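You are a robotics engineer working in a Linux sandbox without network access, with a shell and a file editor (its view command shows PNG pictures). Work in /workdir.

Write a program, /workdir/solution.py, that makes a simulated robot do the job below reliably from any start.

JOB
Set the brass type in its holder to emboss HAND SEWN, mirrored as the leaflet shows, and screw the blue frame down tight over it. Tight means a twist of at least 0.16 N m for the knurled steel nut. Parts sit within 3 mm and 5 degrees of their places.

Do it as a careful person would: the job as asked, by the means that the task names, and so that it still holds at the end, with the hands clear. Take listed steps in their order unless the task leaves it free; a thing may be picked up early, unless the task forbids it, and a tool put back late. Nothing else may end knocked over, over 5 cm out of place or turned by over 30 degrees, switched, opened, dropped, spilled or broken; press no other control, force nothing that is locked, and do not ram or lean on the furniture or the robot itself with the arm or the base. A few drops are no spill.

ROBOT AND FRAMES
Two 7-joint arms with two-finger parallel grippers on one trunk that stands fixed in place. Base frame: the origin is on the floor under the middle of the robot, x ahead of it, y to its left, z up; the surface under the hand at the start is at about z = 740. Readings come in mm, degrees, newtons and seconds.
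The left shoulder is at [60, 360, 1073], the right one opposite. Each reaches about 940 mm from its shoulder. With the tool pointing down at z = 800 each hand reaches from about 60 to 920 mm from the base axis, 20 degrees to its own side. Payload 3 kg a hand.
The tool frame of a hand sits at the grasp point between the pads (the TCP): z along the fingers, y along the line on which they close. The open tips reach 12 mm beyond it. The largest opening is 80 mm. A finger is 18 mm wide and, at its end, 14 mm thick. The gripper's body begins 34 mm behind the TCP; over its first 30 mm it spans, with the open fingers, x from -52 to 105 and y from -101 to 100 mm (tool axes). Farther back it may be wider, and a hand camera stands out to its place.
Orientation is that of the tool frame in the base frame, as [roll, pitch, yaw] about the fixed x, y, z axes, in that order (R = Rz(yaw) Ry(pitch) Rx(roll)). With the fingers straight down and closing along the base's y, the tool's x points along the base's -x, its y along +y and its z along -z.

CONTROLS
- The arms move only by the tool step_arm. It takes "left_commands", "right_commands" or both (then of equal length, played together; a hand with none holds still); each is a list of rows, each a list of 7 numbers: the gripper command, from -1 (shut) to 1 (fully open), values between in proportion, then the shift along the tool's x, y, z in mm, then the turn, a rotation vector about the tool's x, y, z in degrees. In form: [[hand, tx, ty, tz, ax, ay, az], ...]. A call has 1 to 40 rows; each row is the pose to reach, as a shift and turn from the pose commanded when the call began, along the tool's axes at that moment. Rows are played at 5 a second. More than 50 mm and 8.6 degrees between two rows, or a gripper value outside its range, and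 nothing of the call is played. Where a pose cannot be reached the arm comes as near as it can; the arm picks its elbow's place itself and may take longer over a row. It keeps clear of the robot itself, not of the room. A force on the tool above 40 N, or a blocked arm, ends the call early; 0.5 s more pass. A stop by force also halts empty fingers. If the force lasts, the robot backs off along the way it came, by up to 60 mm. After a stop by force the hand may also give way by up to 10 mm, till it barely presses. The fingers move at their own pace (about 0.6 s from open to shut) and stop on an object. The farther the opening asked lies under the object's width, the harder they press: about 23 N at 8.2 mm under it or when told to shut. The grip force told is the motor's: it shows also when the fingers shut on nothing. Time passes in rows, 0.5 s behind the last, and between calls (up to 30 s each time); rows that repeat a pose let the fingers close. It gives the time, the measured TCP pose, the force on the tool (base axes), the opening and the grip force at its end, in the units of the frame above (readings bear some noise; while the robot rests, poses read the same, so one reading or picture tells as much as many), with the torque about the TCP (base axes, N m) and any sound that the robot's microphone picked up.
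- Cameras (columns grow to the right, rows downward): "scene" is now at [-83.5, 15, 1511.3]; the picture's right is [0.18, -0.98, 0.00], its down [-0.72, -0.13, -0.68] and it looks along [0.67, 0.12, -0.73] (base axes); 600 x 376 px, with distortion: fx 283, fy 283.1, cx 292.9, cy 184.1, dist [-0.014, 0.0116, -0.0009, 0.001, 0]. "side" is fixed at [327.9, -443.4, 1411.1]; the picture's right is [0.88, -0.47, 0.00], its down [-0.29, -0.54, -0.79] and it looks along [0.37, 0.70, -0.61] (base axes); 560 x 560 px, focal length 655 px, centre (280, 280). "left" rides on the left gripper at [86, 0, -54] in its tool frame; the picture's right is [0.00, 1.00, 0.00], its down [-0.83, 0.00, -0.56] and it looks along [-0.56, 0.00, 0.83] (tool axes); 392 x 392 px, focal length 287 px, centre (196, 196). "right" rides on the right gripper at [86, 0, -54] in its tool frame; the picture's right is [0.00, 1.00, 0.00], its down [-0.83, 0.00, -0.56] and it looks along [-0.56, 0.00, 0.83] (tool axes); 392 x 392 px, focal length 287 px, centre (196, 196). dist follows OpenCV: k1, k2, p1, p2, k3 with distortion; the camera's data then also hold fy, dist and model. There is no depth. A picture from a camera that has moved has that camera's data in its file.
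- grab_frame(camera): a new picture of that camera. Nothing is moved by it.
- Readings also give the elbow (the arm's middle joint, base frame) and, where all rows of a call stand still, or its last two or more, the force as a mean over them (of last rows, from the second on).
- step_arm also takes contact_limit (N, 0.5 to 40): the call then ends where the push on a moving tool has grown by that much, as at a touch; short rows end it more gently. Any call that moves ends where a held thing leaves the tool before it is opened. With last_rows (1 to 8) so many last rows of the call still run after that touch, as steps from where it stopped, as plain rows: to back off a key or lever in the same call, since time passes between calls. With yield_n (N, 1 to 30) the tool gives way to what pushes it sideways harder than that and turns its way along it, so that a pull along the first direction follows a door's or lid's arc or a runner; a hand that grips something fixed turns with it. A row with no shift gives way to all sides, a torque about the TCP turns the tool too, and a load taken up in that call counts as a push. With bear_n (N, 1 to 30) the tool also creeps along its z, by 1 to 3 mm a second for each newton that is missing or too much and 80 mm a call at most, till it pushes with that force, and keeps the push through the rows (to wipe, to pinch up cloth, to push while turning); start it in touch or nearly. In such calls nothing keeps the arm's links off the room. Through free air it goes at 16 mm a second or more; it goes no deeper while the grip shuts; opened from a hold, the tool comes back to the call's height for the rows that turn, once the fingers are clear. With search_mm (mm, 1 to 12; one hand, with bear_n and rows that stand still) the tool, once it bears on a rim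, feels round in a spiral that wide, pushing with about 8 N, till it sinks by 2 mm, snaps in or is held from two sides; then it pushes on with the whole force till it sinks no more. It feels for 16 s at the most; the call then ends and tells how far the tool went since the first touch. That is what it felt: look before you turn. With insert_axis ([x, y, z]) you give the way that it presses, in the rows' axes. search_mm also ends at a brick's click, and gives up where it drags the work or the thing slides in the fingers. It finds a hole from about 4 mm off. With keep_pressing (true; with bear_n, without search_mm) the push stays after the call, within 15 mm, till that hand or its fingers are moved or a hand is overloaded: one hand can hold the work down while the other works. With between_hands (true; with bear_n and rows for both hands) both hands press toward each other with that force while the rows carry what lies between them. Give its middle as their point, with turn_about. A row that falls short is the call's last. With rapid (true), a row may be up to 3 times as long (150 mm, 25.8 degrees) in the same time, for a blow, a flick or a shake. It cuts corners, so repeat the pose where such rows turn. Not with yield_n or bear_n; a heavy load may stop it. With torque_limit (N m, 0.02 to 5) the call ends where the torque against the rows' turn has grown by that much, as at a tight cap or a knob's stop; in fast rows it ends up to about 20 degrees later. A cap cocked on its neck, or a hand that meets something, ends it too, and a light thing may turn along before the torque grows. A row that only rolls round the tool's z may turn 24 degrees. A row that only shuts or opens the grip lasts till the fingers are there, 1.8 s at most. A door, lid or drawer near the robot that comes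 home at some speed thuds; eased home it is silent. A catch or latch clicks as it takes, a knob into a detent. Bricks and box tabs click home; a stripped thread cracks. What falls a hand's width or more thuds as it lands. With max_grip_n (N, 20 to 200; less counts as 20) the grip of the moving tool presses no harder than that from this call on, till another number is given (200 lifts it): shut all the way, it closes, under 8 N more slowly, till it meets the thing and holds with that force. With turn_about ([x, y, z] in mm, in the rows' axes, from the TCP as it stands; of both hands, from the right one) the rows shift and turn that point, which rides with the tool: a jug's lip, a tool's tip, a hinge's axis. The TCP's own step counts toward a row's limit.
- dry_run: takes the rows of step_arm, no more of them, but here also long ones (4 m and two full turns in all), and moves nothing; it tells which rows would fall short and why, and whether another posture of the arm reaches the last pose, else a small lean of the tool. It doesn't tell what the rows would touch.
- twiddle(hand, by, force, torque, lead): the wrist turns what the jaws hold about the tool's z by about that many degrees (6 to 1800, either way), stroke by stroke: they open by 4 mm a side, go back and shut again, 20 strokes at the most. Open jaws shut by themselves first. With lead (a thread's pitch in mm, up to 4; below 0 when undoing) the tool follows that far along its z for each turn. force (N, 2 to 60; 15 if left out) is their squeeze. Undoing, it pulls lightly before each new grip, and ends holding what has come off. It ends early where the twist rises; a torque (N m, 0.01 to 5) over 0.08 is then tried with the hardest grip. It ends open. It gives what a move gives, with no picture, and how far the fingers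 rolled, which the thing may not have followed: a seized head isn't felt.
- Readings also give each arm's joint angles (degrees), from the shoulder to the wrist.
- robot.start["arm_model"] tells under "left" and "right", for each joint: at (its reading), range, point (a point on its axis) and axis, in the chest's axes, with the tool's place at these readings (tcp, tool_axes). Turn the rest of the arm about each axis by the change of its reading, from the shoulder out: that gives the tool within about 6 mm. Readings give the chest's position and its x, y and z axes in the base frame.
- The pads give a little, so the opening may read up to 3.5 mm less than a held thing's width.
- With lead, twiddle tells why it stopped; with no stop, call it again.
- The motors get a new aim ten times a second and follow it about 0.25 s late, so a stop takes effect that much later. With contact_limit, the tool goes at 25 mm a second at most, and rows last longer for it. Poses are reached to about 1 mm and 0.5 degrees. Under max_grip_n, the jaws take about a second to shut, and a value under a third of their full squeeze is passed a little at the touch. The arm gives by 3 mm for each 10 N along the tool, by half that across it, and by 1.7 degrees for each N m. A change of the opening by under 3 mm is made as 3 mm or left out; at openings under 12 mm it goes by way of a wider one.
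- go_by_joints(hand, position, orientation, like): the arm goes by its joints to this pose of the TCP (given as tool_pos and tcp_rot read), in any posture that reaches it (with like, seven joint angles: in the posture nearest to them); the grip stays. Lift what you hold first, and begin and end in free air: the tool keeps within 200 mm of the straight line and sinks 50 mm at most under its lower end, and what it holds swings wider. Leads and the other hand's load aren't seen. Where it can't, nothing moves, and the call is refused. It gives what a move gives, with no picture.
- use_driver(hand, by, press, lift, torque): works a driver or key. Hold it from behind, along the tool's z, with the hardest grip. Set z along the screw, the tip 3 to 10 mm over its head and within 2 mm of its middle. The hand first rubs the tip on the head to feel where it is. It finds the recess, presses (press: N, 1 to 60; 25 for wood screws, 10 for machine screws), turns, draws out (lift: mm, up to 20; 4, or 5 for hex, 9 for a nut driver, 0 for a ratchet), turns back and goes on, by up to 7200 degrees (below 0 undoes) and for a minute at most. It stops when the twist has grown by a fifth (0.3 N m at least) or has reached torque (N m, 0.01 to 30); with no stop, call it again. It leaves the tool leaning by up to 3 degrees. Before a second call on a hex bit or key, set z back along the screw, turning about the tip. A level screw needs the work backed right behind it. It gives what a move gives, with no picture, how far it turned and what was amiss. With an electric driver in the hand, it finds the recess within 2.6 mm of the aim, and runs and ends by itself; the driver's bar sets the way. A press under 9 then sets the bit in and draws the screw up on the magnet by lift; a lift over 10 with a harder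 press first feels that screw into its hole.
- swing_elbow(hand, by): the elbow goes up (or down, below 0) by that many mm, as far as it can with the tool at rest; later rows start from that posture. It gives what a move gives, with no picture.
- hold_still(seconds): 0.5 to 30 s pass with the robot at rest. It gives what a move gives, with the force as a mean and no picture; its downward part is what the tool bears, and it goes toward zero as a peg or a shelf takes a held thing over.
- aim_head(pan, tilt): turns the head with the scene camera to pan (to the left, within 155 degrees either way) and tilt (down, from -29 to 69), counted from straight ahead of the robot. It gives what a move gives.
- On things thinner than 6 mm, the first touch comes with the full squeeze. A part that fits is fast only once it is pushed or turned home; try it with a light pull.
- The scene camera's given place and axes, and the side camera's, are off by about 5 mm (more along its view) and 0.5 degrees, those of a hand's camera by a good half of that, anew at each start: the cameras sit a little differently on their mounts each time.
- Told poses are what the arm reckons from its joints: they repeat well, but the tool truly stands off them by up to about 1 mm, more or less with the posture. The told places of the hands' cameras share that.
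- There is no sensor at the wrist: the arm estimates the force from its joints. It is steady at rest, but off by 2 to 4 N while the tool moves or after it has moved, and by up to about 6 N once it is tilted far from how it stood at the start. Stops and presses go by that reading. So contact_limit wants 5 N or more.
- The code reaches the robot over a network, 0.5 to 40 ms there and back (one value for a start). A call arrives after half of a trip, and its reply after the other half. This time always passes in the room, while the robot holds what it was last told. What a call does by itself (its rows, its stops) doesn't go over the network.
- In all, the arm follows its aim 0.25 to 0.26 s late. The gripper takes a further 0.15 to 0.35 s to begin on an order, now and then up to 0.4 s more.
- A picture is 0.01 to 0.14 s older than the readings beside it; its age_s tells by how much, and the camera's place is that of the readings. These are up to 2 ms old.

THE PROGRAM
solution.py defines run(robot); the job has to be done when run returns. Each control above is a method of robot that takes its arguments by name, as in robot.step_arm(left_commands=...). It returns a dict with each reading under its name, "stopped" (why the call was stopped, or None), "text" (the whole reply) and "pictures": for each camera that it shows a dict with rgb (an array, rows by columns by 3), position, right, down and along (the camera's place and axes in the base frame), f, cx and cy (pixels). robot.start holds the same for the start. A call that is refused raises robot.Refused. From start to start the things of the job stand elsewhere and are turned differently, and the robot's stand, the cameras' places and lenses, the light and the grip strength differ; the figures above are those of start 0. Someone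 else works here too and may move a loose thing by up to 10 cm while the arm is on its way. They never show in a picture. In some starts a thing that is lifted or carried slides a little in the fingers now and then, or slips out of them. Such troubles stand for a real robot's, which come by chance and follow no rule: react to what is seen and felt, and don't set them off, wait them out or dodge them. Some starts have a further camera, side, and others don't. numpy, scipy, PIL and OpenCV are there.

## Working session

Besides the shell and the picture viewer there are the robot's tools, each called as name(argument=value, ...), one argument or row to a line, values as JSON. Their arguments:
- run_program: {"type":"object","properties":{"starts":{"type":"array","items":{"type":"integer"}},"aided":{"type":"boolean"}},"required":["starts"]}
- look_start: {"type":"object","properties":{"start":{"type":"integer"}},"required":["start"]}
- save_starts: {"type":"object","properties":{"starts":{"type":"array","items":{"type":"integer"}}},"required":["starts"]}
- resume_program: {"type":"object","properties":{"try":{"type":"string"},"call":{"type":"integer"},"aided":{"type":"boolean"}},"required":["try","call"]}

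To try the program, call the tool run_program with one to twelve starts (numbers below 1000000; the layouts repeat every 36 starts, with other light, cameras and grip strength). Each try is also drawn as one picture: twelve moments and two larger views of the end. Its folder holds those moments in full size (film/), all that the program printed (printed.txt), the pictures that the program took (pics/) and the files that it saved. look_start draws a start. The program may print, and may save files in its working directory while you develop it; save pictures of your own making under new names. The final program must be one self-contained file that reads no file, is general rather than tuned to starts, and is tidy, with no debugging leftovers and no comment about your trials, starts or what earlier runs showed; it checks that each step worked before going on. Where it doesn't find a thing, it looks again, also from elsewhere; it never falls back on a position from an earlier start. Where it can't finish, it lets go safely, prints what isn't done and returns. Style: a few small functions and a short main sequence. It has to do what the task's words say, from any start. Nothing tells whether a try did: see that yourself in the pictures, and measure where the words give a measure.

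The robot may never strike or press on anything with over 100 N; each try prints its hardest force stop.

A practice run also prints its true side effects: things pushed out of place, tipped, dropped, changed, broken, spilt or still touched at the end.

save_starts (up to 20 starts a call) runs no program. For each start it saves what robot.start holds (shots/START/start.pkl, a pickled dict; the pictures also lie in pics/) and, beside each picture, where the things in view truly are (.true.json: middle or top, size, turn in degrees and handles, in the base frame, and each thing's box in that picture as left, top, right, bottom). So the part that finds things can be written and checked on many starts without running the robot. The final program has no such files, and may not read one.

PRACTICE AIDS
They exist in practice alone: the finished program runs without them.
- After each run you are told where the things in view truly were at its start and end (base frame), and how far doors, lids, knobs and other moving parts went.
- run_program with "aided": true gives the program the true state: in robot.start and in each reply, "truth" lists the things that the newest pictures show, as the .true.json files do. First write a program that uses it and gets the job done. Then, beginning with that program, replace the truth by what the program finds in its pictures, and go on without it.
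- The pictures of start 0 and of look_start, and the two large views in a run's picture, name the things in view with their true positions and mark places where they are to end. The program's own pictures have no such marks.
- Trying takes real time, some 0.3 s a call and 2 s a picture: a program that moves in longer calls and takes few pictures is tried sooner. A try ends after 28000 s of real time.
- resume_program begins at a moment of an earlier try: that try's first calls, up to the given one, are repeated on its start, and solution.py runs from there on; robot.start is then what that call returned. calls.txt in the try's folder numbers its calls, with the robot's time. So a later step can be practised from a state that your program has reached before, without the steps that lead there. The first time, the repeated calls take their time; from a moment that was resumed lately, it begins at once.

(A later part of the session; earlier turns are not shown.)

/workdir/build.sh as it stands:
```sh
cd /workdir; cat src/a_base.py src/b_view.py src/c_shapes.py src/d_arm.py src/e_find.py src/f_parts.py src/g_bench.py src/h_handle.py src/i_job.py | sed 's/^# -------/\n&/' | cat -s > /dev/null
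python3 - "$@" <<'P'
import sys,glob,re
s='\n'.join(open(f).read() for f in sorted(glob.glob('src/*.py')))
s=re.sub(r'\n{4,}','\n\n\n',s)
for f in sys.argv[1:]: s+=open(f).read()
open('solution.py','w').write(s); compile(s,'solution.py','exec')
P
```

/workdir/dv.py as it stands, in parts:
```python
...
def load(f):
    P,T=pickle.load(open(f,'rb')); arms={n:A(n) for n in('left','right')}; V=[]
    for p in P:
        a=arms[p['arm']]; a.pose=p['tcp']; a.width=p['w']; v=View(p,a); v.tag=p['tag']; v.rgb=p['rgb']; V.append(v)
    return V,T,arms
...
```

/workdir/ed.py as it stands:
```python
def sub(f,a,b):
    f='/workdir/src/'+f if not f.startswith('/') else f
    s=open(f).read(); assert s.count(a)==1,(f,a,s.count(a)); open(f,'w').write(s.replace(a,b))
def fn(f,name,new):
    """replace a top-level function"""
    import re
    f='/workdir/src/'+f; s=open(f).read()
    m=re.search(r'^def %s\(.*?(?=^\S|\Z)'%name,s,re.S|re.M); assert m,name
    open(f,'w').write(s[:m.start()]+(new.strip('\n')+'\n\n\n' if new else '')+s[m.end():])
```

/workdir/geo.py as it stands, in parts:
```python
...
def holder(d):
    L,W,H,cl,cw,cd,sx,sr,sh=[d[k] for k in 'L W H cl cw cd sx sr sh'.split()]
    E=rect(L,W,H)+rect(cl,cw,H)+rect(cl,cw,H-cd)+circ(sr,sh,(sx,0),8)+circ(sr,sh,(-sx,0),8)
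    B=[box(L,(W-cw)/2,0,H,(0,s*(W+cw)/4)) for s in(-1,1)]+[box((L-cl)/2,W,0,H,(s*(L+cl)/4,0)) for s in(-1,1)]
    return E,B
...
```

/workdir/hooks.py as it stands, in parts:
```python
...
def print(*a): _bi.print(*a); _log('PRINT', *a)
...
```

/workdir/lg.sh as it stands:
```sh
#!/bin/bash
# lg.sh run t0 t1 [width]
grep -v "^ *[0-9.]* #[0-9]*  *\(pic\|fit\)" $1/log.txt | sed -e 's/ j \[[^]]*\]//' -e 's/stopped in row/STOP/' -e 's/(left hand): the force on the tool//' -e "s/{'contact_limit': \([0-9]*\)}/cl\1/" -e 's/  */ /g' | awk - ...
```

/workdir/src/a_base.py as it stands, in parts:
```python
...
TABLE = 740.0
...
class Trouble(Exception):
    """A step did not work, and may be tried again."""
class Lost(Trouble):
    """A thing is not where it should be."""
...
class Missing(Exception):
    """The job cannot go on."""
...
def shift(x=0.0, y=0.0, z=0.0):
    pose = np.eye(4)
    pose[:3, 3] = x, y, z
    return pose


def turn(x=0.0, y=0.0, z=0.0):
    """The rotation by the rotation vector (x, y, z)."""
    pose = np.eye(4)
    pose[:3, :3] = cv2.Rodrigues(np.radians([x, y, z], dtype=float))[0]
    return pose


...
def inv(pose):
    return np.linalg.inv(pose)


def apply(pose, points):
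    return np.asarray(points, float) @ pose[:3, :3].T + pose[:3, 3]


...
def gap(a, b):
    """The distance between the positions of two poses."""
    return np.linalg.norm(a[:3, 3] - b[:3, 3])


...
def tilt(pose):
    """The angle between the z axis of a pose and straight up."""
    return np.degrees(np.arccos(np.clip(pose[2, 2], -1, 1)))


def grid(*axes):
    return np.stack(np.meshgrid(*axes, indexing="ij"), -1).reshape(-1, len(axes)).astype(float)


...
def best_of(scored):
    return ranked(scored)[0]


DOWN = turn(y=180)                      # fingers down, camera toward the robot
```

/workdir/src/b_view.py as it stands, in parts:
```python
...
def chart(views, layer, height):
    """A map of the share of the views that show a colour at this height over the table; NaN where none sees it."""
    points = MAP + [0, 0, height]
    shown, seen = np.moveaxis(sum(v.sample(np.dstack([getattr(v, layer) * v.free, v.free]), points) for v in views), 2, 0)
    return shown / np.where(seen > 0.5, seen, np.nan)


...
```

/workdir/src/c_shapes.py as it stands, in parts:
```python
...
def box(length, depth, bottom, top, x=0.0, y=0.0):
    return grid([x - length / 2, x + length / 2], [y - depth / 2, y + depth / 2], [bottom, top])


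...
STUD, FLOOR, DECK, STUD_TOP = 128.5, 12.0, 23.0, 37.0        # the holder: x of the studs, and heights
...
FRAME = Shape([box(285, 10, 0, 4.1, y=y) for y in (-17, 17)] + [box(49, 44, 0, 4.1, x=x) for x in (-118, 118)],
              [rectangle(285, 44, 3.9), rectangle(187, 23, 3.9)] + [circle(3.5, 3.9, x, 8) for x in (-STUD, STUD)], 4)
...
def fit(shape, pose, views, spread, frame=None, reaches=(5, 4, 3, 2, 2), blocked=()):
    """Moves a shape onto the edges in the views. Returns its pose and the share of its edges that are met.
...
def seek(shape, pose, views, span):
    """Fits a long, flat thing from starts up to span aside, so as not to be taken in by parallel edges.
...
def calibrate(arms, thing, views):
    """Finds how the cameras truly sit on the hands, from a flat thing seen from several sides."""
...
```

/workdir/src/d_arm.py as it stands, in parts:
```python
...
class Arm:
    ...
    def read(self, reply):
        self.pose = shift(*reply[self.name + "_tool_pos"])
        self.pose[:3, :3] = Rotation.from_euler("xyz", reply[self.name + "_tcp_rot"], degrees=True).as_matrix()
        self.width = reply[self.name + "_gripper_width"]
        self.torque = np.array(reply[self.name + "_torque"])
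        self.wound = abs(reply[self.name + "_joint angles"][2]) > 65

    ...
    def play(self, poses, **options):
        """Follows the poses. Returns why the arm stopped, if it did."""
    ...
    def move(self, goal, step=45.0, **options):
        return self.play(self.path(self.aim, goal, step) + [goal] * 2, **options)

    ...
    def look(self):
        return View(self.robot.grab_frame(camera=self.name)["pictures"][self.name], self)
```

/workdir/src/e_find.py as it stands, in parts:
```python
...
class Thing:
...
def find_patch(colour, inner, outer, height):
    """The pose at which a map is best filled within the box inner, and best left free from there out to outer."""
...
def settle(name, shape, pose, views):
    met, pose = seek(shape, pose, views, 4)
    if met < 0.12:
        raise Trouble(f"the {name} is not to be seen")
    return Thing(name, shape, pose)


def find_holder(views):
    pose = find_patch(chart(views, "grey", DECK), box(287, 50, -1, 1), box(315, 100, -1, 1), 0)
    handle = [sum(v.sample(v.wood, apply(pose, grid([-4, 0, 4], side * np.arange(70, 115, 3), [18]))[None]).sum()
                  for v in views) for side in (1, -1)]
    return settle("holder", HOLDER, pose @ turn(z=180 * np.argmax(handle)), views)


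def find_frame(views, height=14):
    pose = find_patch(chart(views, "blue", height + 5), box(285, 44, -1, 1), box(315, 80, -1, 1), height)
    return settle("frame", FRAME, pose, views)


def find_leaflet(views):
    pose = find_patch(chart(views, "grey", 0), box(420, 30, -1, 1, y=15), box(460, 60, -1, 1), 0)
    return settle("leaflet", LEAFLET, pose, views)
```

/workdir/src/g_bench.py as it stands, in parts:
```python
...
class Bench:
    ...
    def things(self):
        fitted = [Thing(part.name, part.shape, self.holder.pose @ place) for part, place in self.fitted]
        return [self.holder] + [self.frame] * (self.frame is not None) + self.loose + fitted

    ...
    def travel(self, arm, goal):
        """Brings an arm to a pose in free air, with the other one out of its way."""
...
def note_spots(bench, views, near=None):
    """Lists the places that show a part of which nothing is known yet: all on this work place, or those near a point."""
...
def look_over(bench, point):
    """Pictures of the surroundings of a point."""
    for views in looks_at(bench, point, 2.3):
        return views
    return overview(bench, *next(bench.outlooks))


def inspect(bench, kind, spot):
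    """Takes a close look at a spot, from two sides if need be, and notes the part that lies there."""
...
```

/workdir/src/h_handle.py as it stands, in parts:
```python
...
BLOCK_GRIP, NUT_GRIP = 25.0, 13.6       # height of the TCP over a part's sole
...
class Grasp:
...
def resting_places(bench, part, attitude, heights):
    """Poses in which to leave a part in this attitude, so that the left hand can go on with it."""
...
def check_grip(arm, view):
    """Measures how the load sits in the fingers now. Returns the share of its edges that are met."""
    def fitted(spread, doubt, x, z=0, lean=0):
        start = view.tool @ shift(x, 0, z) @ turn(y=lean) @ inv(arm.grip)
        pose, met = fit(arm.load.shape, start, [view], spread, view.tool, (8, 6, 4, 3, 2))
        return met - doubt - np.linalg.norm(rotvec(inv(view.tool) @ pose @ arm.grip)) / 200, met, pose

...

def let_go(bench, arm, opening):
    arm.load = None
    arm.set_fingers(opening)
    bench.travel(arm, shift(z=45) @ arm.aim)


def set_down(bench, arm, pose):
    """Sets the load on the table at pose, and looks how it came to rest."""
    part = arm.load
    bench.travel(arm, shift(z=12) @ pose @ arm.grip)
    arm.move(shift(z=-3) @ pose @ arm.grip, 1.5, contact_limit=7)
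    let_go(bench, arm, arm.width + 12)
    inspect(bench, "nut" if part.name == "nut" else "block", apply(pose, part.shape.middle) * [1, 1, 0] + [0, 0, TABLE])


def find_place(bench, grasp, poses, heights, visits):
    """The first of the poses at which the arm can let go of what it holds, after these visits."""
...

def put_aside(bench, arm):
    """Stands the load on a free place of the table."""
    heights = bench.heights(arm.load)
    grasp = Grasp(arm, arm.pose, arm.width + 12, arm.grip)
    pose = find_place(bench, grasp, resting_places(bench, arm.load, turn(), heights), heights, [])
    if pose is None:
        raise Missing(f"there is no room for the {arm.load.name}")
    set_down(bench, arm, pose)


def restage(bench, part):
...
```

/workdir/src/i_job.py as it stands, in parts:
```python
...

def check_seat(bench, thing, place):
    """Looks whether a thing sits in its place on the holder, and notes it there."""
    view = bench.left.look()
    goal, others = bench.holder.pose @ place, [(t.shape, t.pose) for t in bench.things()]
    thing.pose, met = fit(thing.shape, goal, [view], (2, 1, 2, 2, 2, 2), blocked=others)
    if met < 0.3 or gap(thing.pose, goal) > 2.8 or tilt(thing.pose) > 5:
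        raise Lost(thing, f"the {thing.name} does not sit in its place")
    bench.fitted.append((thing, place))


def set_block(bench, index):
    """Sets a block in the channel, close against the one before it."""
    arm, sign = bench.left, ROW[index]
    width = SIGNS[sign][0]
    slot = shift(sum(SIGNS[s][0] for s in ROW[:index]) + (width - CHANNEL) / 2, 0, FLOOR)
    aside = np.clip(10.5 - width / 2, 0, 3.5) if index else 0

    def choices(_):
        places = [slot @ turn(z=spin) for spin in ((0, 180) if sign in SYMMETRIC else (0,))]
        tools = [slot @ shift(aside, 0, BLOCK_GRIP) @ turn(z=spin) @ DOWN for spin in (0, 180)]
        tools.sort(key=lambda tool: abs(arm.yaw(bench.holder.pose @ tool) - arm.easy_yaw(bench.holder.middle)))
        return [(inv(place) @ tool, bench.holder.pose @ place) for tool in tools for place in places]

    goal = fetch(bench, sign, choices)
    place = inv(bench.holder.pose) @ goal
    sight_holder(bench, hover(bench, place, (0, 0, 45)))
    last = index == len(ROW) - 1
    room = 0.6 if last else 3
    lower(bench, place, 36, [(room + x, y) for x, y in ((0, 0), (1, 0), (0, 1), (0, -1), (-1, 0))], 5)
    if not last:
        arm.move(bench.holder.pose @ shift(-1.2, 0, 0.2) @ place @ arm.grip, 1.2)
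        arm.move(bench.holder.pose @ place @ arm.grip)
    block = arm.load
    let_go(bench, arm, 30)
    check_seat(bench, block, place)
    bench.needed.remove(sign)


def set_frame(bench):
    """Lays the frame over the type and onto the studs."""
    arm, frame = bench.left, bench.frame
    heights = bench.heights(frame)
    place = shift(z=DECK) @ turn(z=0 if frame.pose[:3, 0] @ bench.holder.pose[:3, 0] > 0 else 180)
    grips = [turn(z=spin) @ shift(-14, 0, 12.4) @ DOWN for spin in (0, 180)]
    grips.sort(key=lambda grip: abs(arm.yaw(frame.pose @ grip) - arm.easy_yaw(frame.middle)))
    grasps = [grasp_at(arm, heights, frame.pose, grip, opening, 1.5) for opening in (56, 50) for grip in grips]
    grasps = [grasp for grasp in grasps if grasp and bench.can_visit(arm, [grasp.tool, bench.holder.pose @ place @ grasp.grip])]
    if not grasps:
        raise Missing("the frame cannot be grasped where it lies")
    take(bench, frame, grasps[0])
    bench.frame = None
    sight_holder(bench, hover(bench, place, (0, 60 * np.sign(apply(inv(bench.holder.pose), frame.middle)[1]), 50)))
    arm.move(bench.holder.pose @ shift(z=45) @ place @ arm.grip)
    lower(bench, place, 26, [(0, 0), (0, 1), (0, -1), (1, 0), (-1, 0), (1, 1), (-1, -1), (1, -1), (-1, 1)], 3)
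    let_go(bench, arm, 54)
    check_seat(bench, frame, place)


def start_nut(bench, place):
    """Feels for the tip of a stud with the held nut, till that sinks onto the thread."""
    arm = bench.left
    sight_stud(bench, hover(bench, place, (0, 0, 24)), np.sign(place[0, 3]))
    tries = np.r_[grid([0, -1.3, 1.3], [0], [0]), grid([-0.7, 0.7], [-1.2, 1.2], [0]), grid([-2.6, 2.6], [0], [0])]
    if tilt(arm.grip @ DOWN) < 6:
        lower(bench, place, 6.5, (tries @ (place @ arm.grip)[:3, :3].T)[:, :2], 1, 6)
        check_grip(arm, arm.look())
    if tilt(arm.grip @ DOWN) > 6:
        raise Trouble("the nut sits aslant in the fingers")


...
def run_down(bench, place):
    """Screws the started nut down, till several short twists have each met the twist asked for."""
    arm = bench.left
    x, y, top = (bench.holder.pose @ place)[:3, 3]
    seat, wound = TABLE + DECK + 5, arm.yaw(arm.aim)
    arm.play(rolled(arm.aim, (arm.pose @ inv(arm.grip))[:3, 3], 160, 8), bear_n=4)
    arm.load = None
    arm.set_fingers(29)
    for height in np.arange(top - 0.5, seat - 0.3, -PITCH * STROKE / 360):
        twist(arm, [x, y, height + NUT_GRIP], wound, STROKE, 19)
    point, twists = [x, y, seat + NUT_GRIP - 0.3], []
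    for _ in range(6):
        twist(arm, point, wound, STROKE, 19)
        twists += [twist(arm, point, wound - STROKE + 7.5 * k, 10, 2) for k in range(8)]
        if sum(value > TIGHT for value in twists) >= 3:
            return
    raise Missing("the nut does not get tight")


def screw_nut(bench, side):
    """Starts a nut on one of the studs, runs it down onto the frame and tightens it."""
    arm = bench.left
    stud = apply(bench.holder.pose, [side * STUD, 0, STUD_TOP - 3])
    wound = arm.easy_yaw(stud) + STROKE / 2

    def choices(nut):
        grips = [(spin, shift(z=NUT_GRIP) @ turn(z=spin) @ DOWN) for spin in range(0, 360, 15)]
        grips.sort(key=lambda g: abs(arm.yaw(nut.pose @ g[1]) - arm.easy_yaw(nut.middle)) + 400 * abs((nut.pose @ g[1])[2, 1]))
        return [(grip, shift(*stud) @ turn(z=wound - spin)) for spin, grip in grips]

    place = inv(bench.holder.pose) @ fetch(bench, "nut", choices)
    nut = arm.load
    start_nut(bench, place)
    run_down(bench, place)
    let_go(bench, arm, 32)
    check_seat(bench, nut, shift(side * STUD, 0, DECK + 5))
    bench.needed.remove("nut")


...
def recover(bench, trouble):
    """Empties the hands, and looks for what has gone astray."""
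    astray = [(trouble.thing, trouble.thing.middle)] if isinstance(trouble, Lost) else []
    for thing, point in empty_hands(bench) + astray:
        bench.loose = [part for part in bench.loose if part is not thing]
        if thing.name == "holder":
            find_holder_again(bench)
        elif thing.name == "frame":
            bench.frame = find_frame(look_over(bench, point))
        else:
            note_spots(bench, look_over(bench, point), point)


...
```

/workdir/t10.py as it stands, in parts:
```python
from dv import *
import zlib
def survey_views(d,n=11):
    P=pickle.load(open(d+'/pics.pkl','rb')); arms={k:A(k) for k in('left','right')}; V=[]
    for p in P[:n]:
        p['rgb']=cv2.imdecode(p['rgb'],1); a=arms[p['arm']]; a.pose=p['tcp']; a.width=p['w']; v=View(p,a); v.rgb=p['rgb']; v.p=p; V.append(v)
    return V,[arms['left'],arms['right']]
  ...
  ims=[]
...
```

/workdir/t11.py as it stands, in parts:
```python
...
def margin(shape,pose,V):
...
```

```bash
cd /workdir && export OMP_NUM_THREADS=1 OPENBLAS_NUM_THREADS=1; ./lg.sh runs/020_start108 372 414 110 | grep -v " \. l [0-9]* \[" ; grep -A40 "take  D" runs/020_start108/log.txt | grep "fit" | awk '$1>372 && $1<392' | awk '{for(i=1;i<=NF;i++) if($i=="met" && $(i+1)>0.6) print}' | sed 's/  */ /g' | cut -c1-170
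```

```text
 373.9 #273 . r 18 [ 397.3 -539.5 1036.7] F [ 1.5 -1.9 -0.3] Tz 0.06 w 80.1 0.0 
 373.9 #274 take D<[ 613.9 -150.2 -0.2] y118.9 t0.0> G(left <[ 613.1 -148.8 24.8] y118.9 t180.0> o31)
 381.4 #277 . l 8 cl12 [ 612.9 -149.6 765.1] F [0. 0.2 0.8] Tz 0.1 w 30.7 0.1 
 382.8 #278 hover <[15.6 0. 12. ] y-0.0 t0.0> (0 0 45)
 388.8 #281 check_grip left 
 388.8 #281 check_grip -> 0.65
 388.8 #281 hover -> 
 388.8 #281 lower <[15.6 0. 12. ] y-0.0 t0.0> 36 ((3 0) (4 0) (3 1) (3 -1)) 5
 392.4 #283 . l 10 cl9 [718.1 230.6 780.3] F [-1.1 0.2 0.3] Tz 0.1 w 20.5 44.2 STOP 10 changed by as much as w
 397.1 #286 . l 10 cl9 [718. 229.4 780. ] F [-1.2 1.1 1. ] Tz 0.07 w 20.5 44.0 STOP 10 changed by as much as w
 401.7 #289 . l 10 cl9 [718.8 230.1 780.1] F [-1.3 0.8 0.2] Tz 0.07 w 20.5 43.8 STOP 9 changed by as much as w
 406.4 #292 . l 10 cl9 [718. 230.6 780. ] F [-1.6 1.2 1.5] Tz 0.17 w 20.5 44.0 STOP 10 changed by as much as w
 411.1 #295 . l 10 cl9 [718.2 231.8 779.8] F [-0.5 1.2 1. ] Tz 0.1 w 20.5 43.6 STOP 10 changed by as much as w
 412.2 #296 PRINT Trying again: the D does not go down
 412.2 #296 recover the D does not go down
 412.2 #296 put_aside left
 412.2 #297 set_down left <[415. 87.5 0. ] y-122.0 t0.0>
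 378.6 #276 fit <[ 614. -150.5 -0.2] y119.1 t0.0> met 0.82 moved [-0.3 0.1 0. ] [-0. -0. 0.2] [('letter d', [614.0, -148.0, 756.0], 119.0, 0)]
 388.8 #281 fit <[718.7 246.7 0. ] y-92.0 t0.0> met 0.83 moved [ 0. -0.1 -0. ] [ 0. -0. -0.] [('type hol', [766.0, 247.0, 758.0], -92.0, 0)]
 388.8 #281 fit <[718.7 246.7 0. ] y-92.1 t0.0> met 0.83 moved [ 0. -0. -0.] [ 0. -0. -0.1] [('type hol', [766.0, 247.0, 758.0], -92.0, 0)]
```

```bash
cd /workdir && export OMP_NUM_THREADS=1 OPENBLAS_NUM_THREADS=1; python3 - <<'E'
from ed import *
fn('i_job.py','lower','''
def lower(bench, place, start, tries, step, margin, force=9):
    """Lowers the load from start above a place on the holder, at each of these offsets till it sinks to within margin."""
    arm = bench.left
    for x, y in tries:
        goal = bench.holder.pose @ shift(x, y) @ place @ arm.grip
        arm.move(shift(z=start) @ goal)
        arm.move(shift(z=-1) @ goal, step, contact_limit=force)
        height = (inv(bench.holder.pose) @ arm.pose @ inv(arm.grip) - place)[2, 3]
        if height < margin:
            arm.grip = shift(z=height) @ arm.grip
            return
        arm.move(shift(z=start - height) @ arm.aim)
    raise Trouble(f"the {arm.load.name} does not go down")
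''')
fn('i_job.py','offset','')
sub('i_job.py','(0, -1), (-1, 0))], 5)','(0, -1), (-1, 0))], 5, 5)')
sub('i_job.py','(1, -1), (-1, 1)], 3)','(1, -1), (-1, 1)], 3, 5)')
sub('i_job.py','''[:, :2], 1, 6)
''','''[:, :2], 1, 1.6, 6)
''')
sub('i_job.py','''    if tilt(arm.grip @ DOWN) < 6:
        lower(''','''    if tilt(arm.grip @ DOWN) < 6:
        grip = arm.grip
        lower(''')
sub('i_job.py','''        check_grip(arm, arm.look())
''','''        arm.grip = grip
        check_grip(arm, arm.look())
''')
fn('i_job.py','check_seat','''
def check_seat(bench, thing, place, slack=2.8):
    """Looks whether a thing sits in its place on the holder, and notes it there."""
    view = bench.left.look()
    goal, others = bench.holder.pose @ place, [(t.shape, t.pose) for t in bench.things()]
    fits = [fit(thing.shape, goal @ shift(x, y), [view], (2, 1, 2, 2, 2, 2), blocked=others) for x, y in grid(*[[-2, 0, 2]] * 2)]
    if not any(met > 0.4 and gap(pose, goal) < slack and tilt(pose) < 5 for pose, met in fits):
        thing.pose = goal
        raise Lost(thing, f"the {thing.name} does not sit in its place")
    bench.fitted.append((thing, place))
''')
sub('i_job.py','''    check_seat(bench, nut, shift(side * STUD, 0, DECK + 5))
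''','''    try:
        check_seat(bench, nut, shift(side * STUD, 0, DECK + 5), 6)
    except Lost as lost:
        raise Missing("the nut is tight, but not down on the frame") from lost
''')
sub('i_job.py','[x, y, height + NUT_GRIP]','[x, y, height + NUT_GRIP + 1]')
sub('i_job.py','seat + NUT_GRIP - 0.3]','seat + NUT_GRIP + 0.8]')
fn('h_handle.py','let_go','''
def let_go(bench, arm, opening):
    """Takes the push off the hand as it opens, and lifts it."""
    arm.load, arm.opening = None, opening
    arm.play([arm.pose] * 2)
    bench.travel(arm, shift(z=45) @ arm.aim)
''')
sub('h_handle.py','''    inspect(bench, "nut" if part.name == "nut" else "block", apply(pose, part.shape.middle) * [1, 1, 0] + [0, 0, TABLE])
''','''    if part.name == "frame":
        bench.frame = part
    else:
        inspect(bench, "nut" if part.name == "nut" else "block", np.r_[apply(pose, part.shape.middle)[:2], TABLE])
''')
fn('h_handle.py','put_aside','''
def put_aside(bench, arm):
    """Stands the load on a free place of the table; the frame goes back to where it lay."""
    part, heights = arm.load, bench.heights(arm.load)
    poses = [part.pose] if part.name == "frame" else resting_places(bench, part, turn(), heights)
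    pose = find_place(bench, Grasp(arm, arm.pose, arm.width + 8, arm.grip), poses, heights, [])
    if pose is None:
        raise Missing(f"there is no room for the {part.name}")
    set_down(bench, arm, pose)
''')
fn('e_find.py','find_frame','''
def find_frame(views, height=14):
    pose = find_patch(chart(views, "blue", height + 4), box(285, 44, -1, 1), box(315, 80, -1, 1), height)
    return settle("frame", FRAME, pose, views)


def find_fallen_frame(views):
    """The frame on its rest, on the table or on the holder, level or not."""
    blue = [find_patch(chart(views, "blue", z + 4), box(285, 44, -1, 1), box(315, 80, -1, 1), z) for z in (0, 14, DECK, STUD_TOP)]
    level = [seek(FRAME, pose, views, 4) for pose in blue]
    starts = [pose @ turn(x=roll) for _, pose in level for roll in (-15, 0, 15)]
    loose = [fit(FRAME, pose, views, (5, 5, 5, 4, 4, 4), reaches=(8, 6, 4, 3, 2, 2))[::-1] for pose in starts]
    met, pose = best_of([(met + 0.05, pose) for met, pose in level] + loose)
    if met < 0.3:
        raise Trouble("the frame is not to be seen")
    return Thing("frame", FRAME, pose)
''')
sub('i_job.py','bench.frame = find_frame(look_over(bench, point))','bench.frame = find_fallen_frame(look_over(bench, point))')
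E
cat > t18.py <<'E'
# check_seat offline, with wrong-place controls
from dv import *
import re,zlib
from t8 import bench_of
E
sed -n 1,30p t8.py; grep -A2 "check_seat" runs/020_start{108,128,129,138,141}/log.txt | grep " fit" | awk '{for(i=1;i<=NF;i++) if($i=="met") printf "%s ",$(i+1)} END{print ""}'
```

```text
"""offline planner test: parts at hard places"""
import pickle,glob,zlib,sys,time
from types import SimpleNamespace as NS
for f in sorted(glob.glob('src/*.py')): exec(compile(open(f).read(),f,'exec'))
np.set_printoptions(precision=1,suppress=True,linewidth=170)
def unpack(x):
    if isinstance(x, dict): n, s, p = x['_thing']; return Thing(n, BLOCKS.get(s) or globals()[s], p)
    if isinstance(x, (list, tuple)): return type(x)(unpack(y) for y in x)
    return x
def bench_of(run,step):
    st=pickle.loads(zlib.decompress(open(f'{run}/state{step}.z','rb').read()))
    b=Bench(NS(start=pickle.load(open('shots/1/start.pkl','rb'))))
    vars(b).update({a:unpack(v) for a,v in st['bench'].items()})
    for arm,d in zip(b.arms,st['arms']): vars(arm).update(d)
    def ok(arm,pose):
        flange = apply(pose, [0, 0, -207]) - arm.shoulder
        wrist = flange - 88 * unit(flange - pose[:3, 2] * (flange @ pose[:3, 2]))
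        return np.linalg.norm(wrist)<675 and arm.reaches(pose)
    def cv(arm,goals): b.n+=1; return all(ok(arm,g) for g in goals)
    b.can_visit=cv; b.n=0
    return b
LOG=[]
def take(b,part,g): LOG.append(g)
def set_down(b,arm,pose): LOG.append(pose)
def trial(b,part):
    LOG.clear(); b.n=0; t=time.time()
    try: restage(b,part)
    except Missing: return 'FAIL n%d'%b.n
    g,p=LOG
    return '%s tilt %.0f skew %.0f open %.0f z%.0f -> %s t%.0f  n%d %.1fs'%(g.arm.name,tilt(g.tool@DOWN),np.degrees(np.arccos(abs(g.grip[:3,1]).max()-1e-9)),g.opening,g.tool[2,3]-740,p[:3,3],tilt(p),b.n,time.time()-t)
0.78 0.70 0.72 0.73 0.68 0.74 0.65 0.68 0.73 0.69 0.75 0.81 0.77 0.83 0.70 0.76 0.61 0.73 0.70 0.72 0.71 0.75 0.64 0.79 0.78 0.77 0.78 0.79 0.63 0.72 0.70 0.68 0.69 0.64 0.75 0.71 0.68 0.67 0.80 0.74 0.77 0.79 0.71 0.74 0.64 0.69 0.71 0.65 0.64 0.67 0.60 0.75 0.80 0.78 0.81 0.71 0.66 0.72 0.67 0.68 0.61 0.69 0.65 0.61 0.61 0.67 0.86 0.66 0.65 
```

```bash
cd /workdir && export OMP_NUM_THREADS=1 OPENBLAS_NUM_THREADS=1; python3 - <<'E'
from ed import *
sub('i_job.py','''            arm.grip = shift(z=height) @ arm.grip
            return
''','''            return height
''')
sub('i_job.py','''at each of these offsets till it sinks to within margin."""''','''at each of these offsets till it sinks to within margin.

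    Returns the height over the place at which it seems to sit.
    """''')
sub('i_job.py','''        grip = arm.grip
        lower(''','''        lower(''')
sub('i_job.py','''        arm.grip = grip
''','')
sub('i_job.py','''    lower(bench, place, 36, [(room + x, y) for x, y in ((0, 0), (1, 0), (0, 1), (0, -1), (-1, 0))], 5, 5)
''','''    height = lower(bench, place, 36, [(room + x, y) for x, y in ((0, 0), (1, 0), (0, 1), (0, -1), (-1, 0))], 5, 5)
''')
sub('i_job.py','''shift(-1.2, 0, 0.2) @ place @ arm.grip, 1.2)
        arm.move(bench.holder.pose @ place @ arm.grip)
''','''shift(-1.2, 0, height) @ place @ arm.grip, 1.2)
''')
fn('i_job.py','check_seat','''
def check_seat(bench, thing, place, slack=2.8):
    """Looks whether a thing sits in its place on the holder, and notes it there."""
    goal, others = bench.holder.pose @ place, [(t.shape, t.pose) for t in bench.things()]
    thing.pose, met = fit(thing.shape, goal, [bench.left.look()], (2, 1, 2, 2, 2, 2), reaches=(7, 5, 4, 3, 2), blocked=others)
    if met < 0.35 or gap(thing.pose, goal) > slack or tilt(thing.pose) > 5:
        raise Lost(thing, f"the {thing.name} does not sit in its place")
    bench.fitted.append((thing, place))
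''')
E
sed -n '/^def set_block/,/^def set_frame/p' src/i_job.py; bash build.sh hooks.py; python3 -c "import solution"; python3 - <<'E'
# offline: leaflet mask and spots on 114 and 134
exec(open('t10.py').read().split("if __name__")[0])
for f in ['d_arm','g_bench']: exec(open(f'src/{f}.py').read())
for d in ('runs/020_start114','runs/020_start134','runs/020_start112','runs/020_start117'):
    V,arms=survey_views(d); t0=time.time(); L=find_leaflet(V[:8]); F=find_frame(V[:8]); calibrate(arms,F,V); L=find_leaflet(V[:8]); H=find_holder(V)
    b=NS(leaflet=L,holder=H,spots=[],things=lambda:[H,F]); note_spots(b,V[:8])
    T={tuple(t['centre']):t['name'] for v in V for t in v.p['truth'] if 'block' in t['name'] or 'nut' in t['name'] or 'letter' in t['name']}
    miss=[(n,c) for c,n in T.items() if min(np.linalg.norm(s[:2]-c[:2]) for _,s in b.spots)>20]
    false=[(k,s[:2]) for k,s in b.spots if min(np.linalg.norm(s[:2]-c[:2]) for c in T)>20]
    h=[t for v in V for t in v.p['truth'] if 'holder' in t['name']][0]
    print(d[-3:],len(b.spots),'miss',miss,'false',false,'H',(apply(H.pose,[0,47.3,0])[:2]-h['centre'][:2]).round(1),'%.0fs'%(time.time()-t0))
E
```

```text
def set_block(bench, index):
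    """Sets a block in the channel, close against the one before it."""
    arm, sign = bench.left, ROW[index]
    width = SIGNS[sign][0]
    slot = shift(sum(SIGNS[s][0] for s in ROW[:index]) + (width - CHANNEL) / 2, 0, FLOOR)
    aside = np.clip(10.5 - width / 2, 0, 3.5) if index else 0

    def choices(_):
        places = [slot @ turn(z=spin) for spin in ((0, 180) if sign in SYMMETRIC else (0,))]
        tools = [slot @ shift(aside, 0, BLOCK_GRIP) @ turn(z=spin) @ DOWN for spin in (0, 180)]
        tools.sort(key=lambda tool: abs(arm.yaw(bench.holder.pose @ tool) - arm.easy_yaw(bench.holder.middle)))
        return [(inv(place) @ tool, bench.holder.pose @ place) for tool in tools for place in places]

    goal = fetch(bench, sign, choices)
    place = inv(bench.holder.pose) @ goal
    sight_holder(bench, hover(bench, place, (0, 0, 45)))
    last = index == len(ROW) - 1
    room = 0.6 if last else 3
    height = lower(bench, place, 36, [(room + x, y) for x, y in ((0, 0), (1, 0), (0, 1), (0, -1), (-1, 0))], 5, 5)
    if not last:
        arm.move(bench.holder.pose @ shift(-1.2, 0, height) @ place @ arm.grip, 1.2)
    block = arm.load
    let_go(bench, arm, 30)
    check_seat(bench, block, place)
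    bench.needed.remove(sign)


def set_frame(bench):
114 18 miss [] false [('block', array([ 617.5, -212.5])), ('nut', array([ 557.5, -215. ]))] H [1.  1.9] 4s
134 18 miss [] false [('nut', array([587.5, -35. ])), ('block', array([ 615., -365.]))] H [-0.4 -1.1] 4s
112 17 miss [] false [('block', array([ 702.5, -105. ])), ('block', array([ 715., -315.]))] H [ 0.5 -0.8] 4s
117 17 miss [] false [('block', array([652.5,   2.5])), ('block', array([ 665., -215.]))] H [-0.2 -0.4] 5s
```

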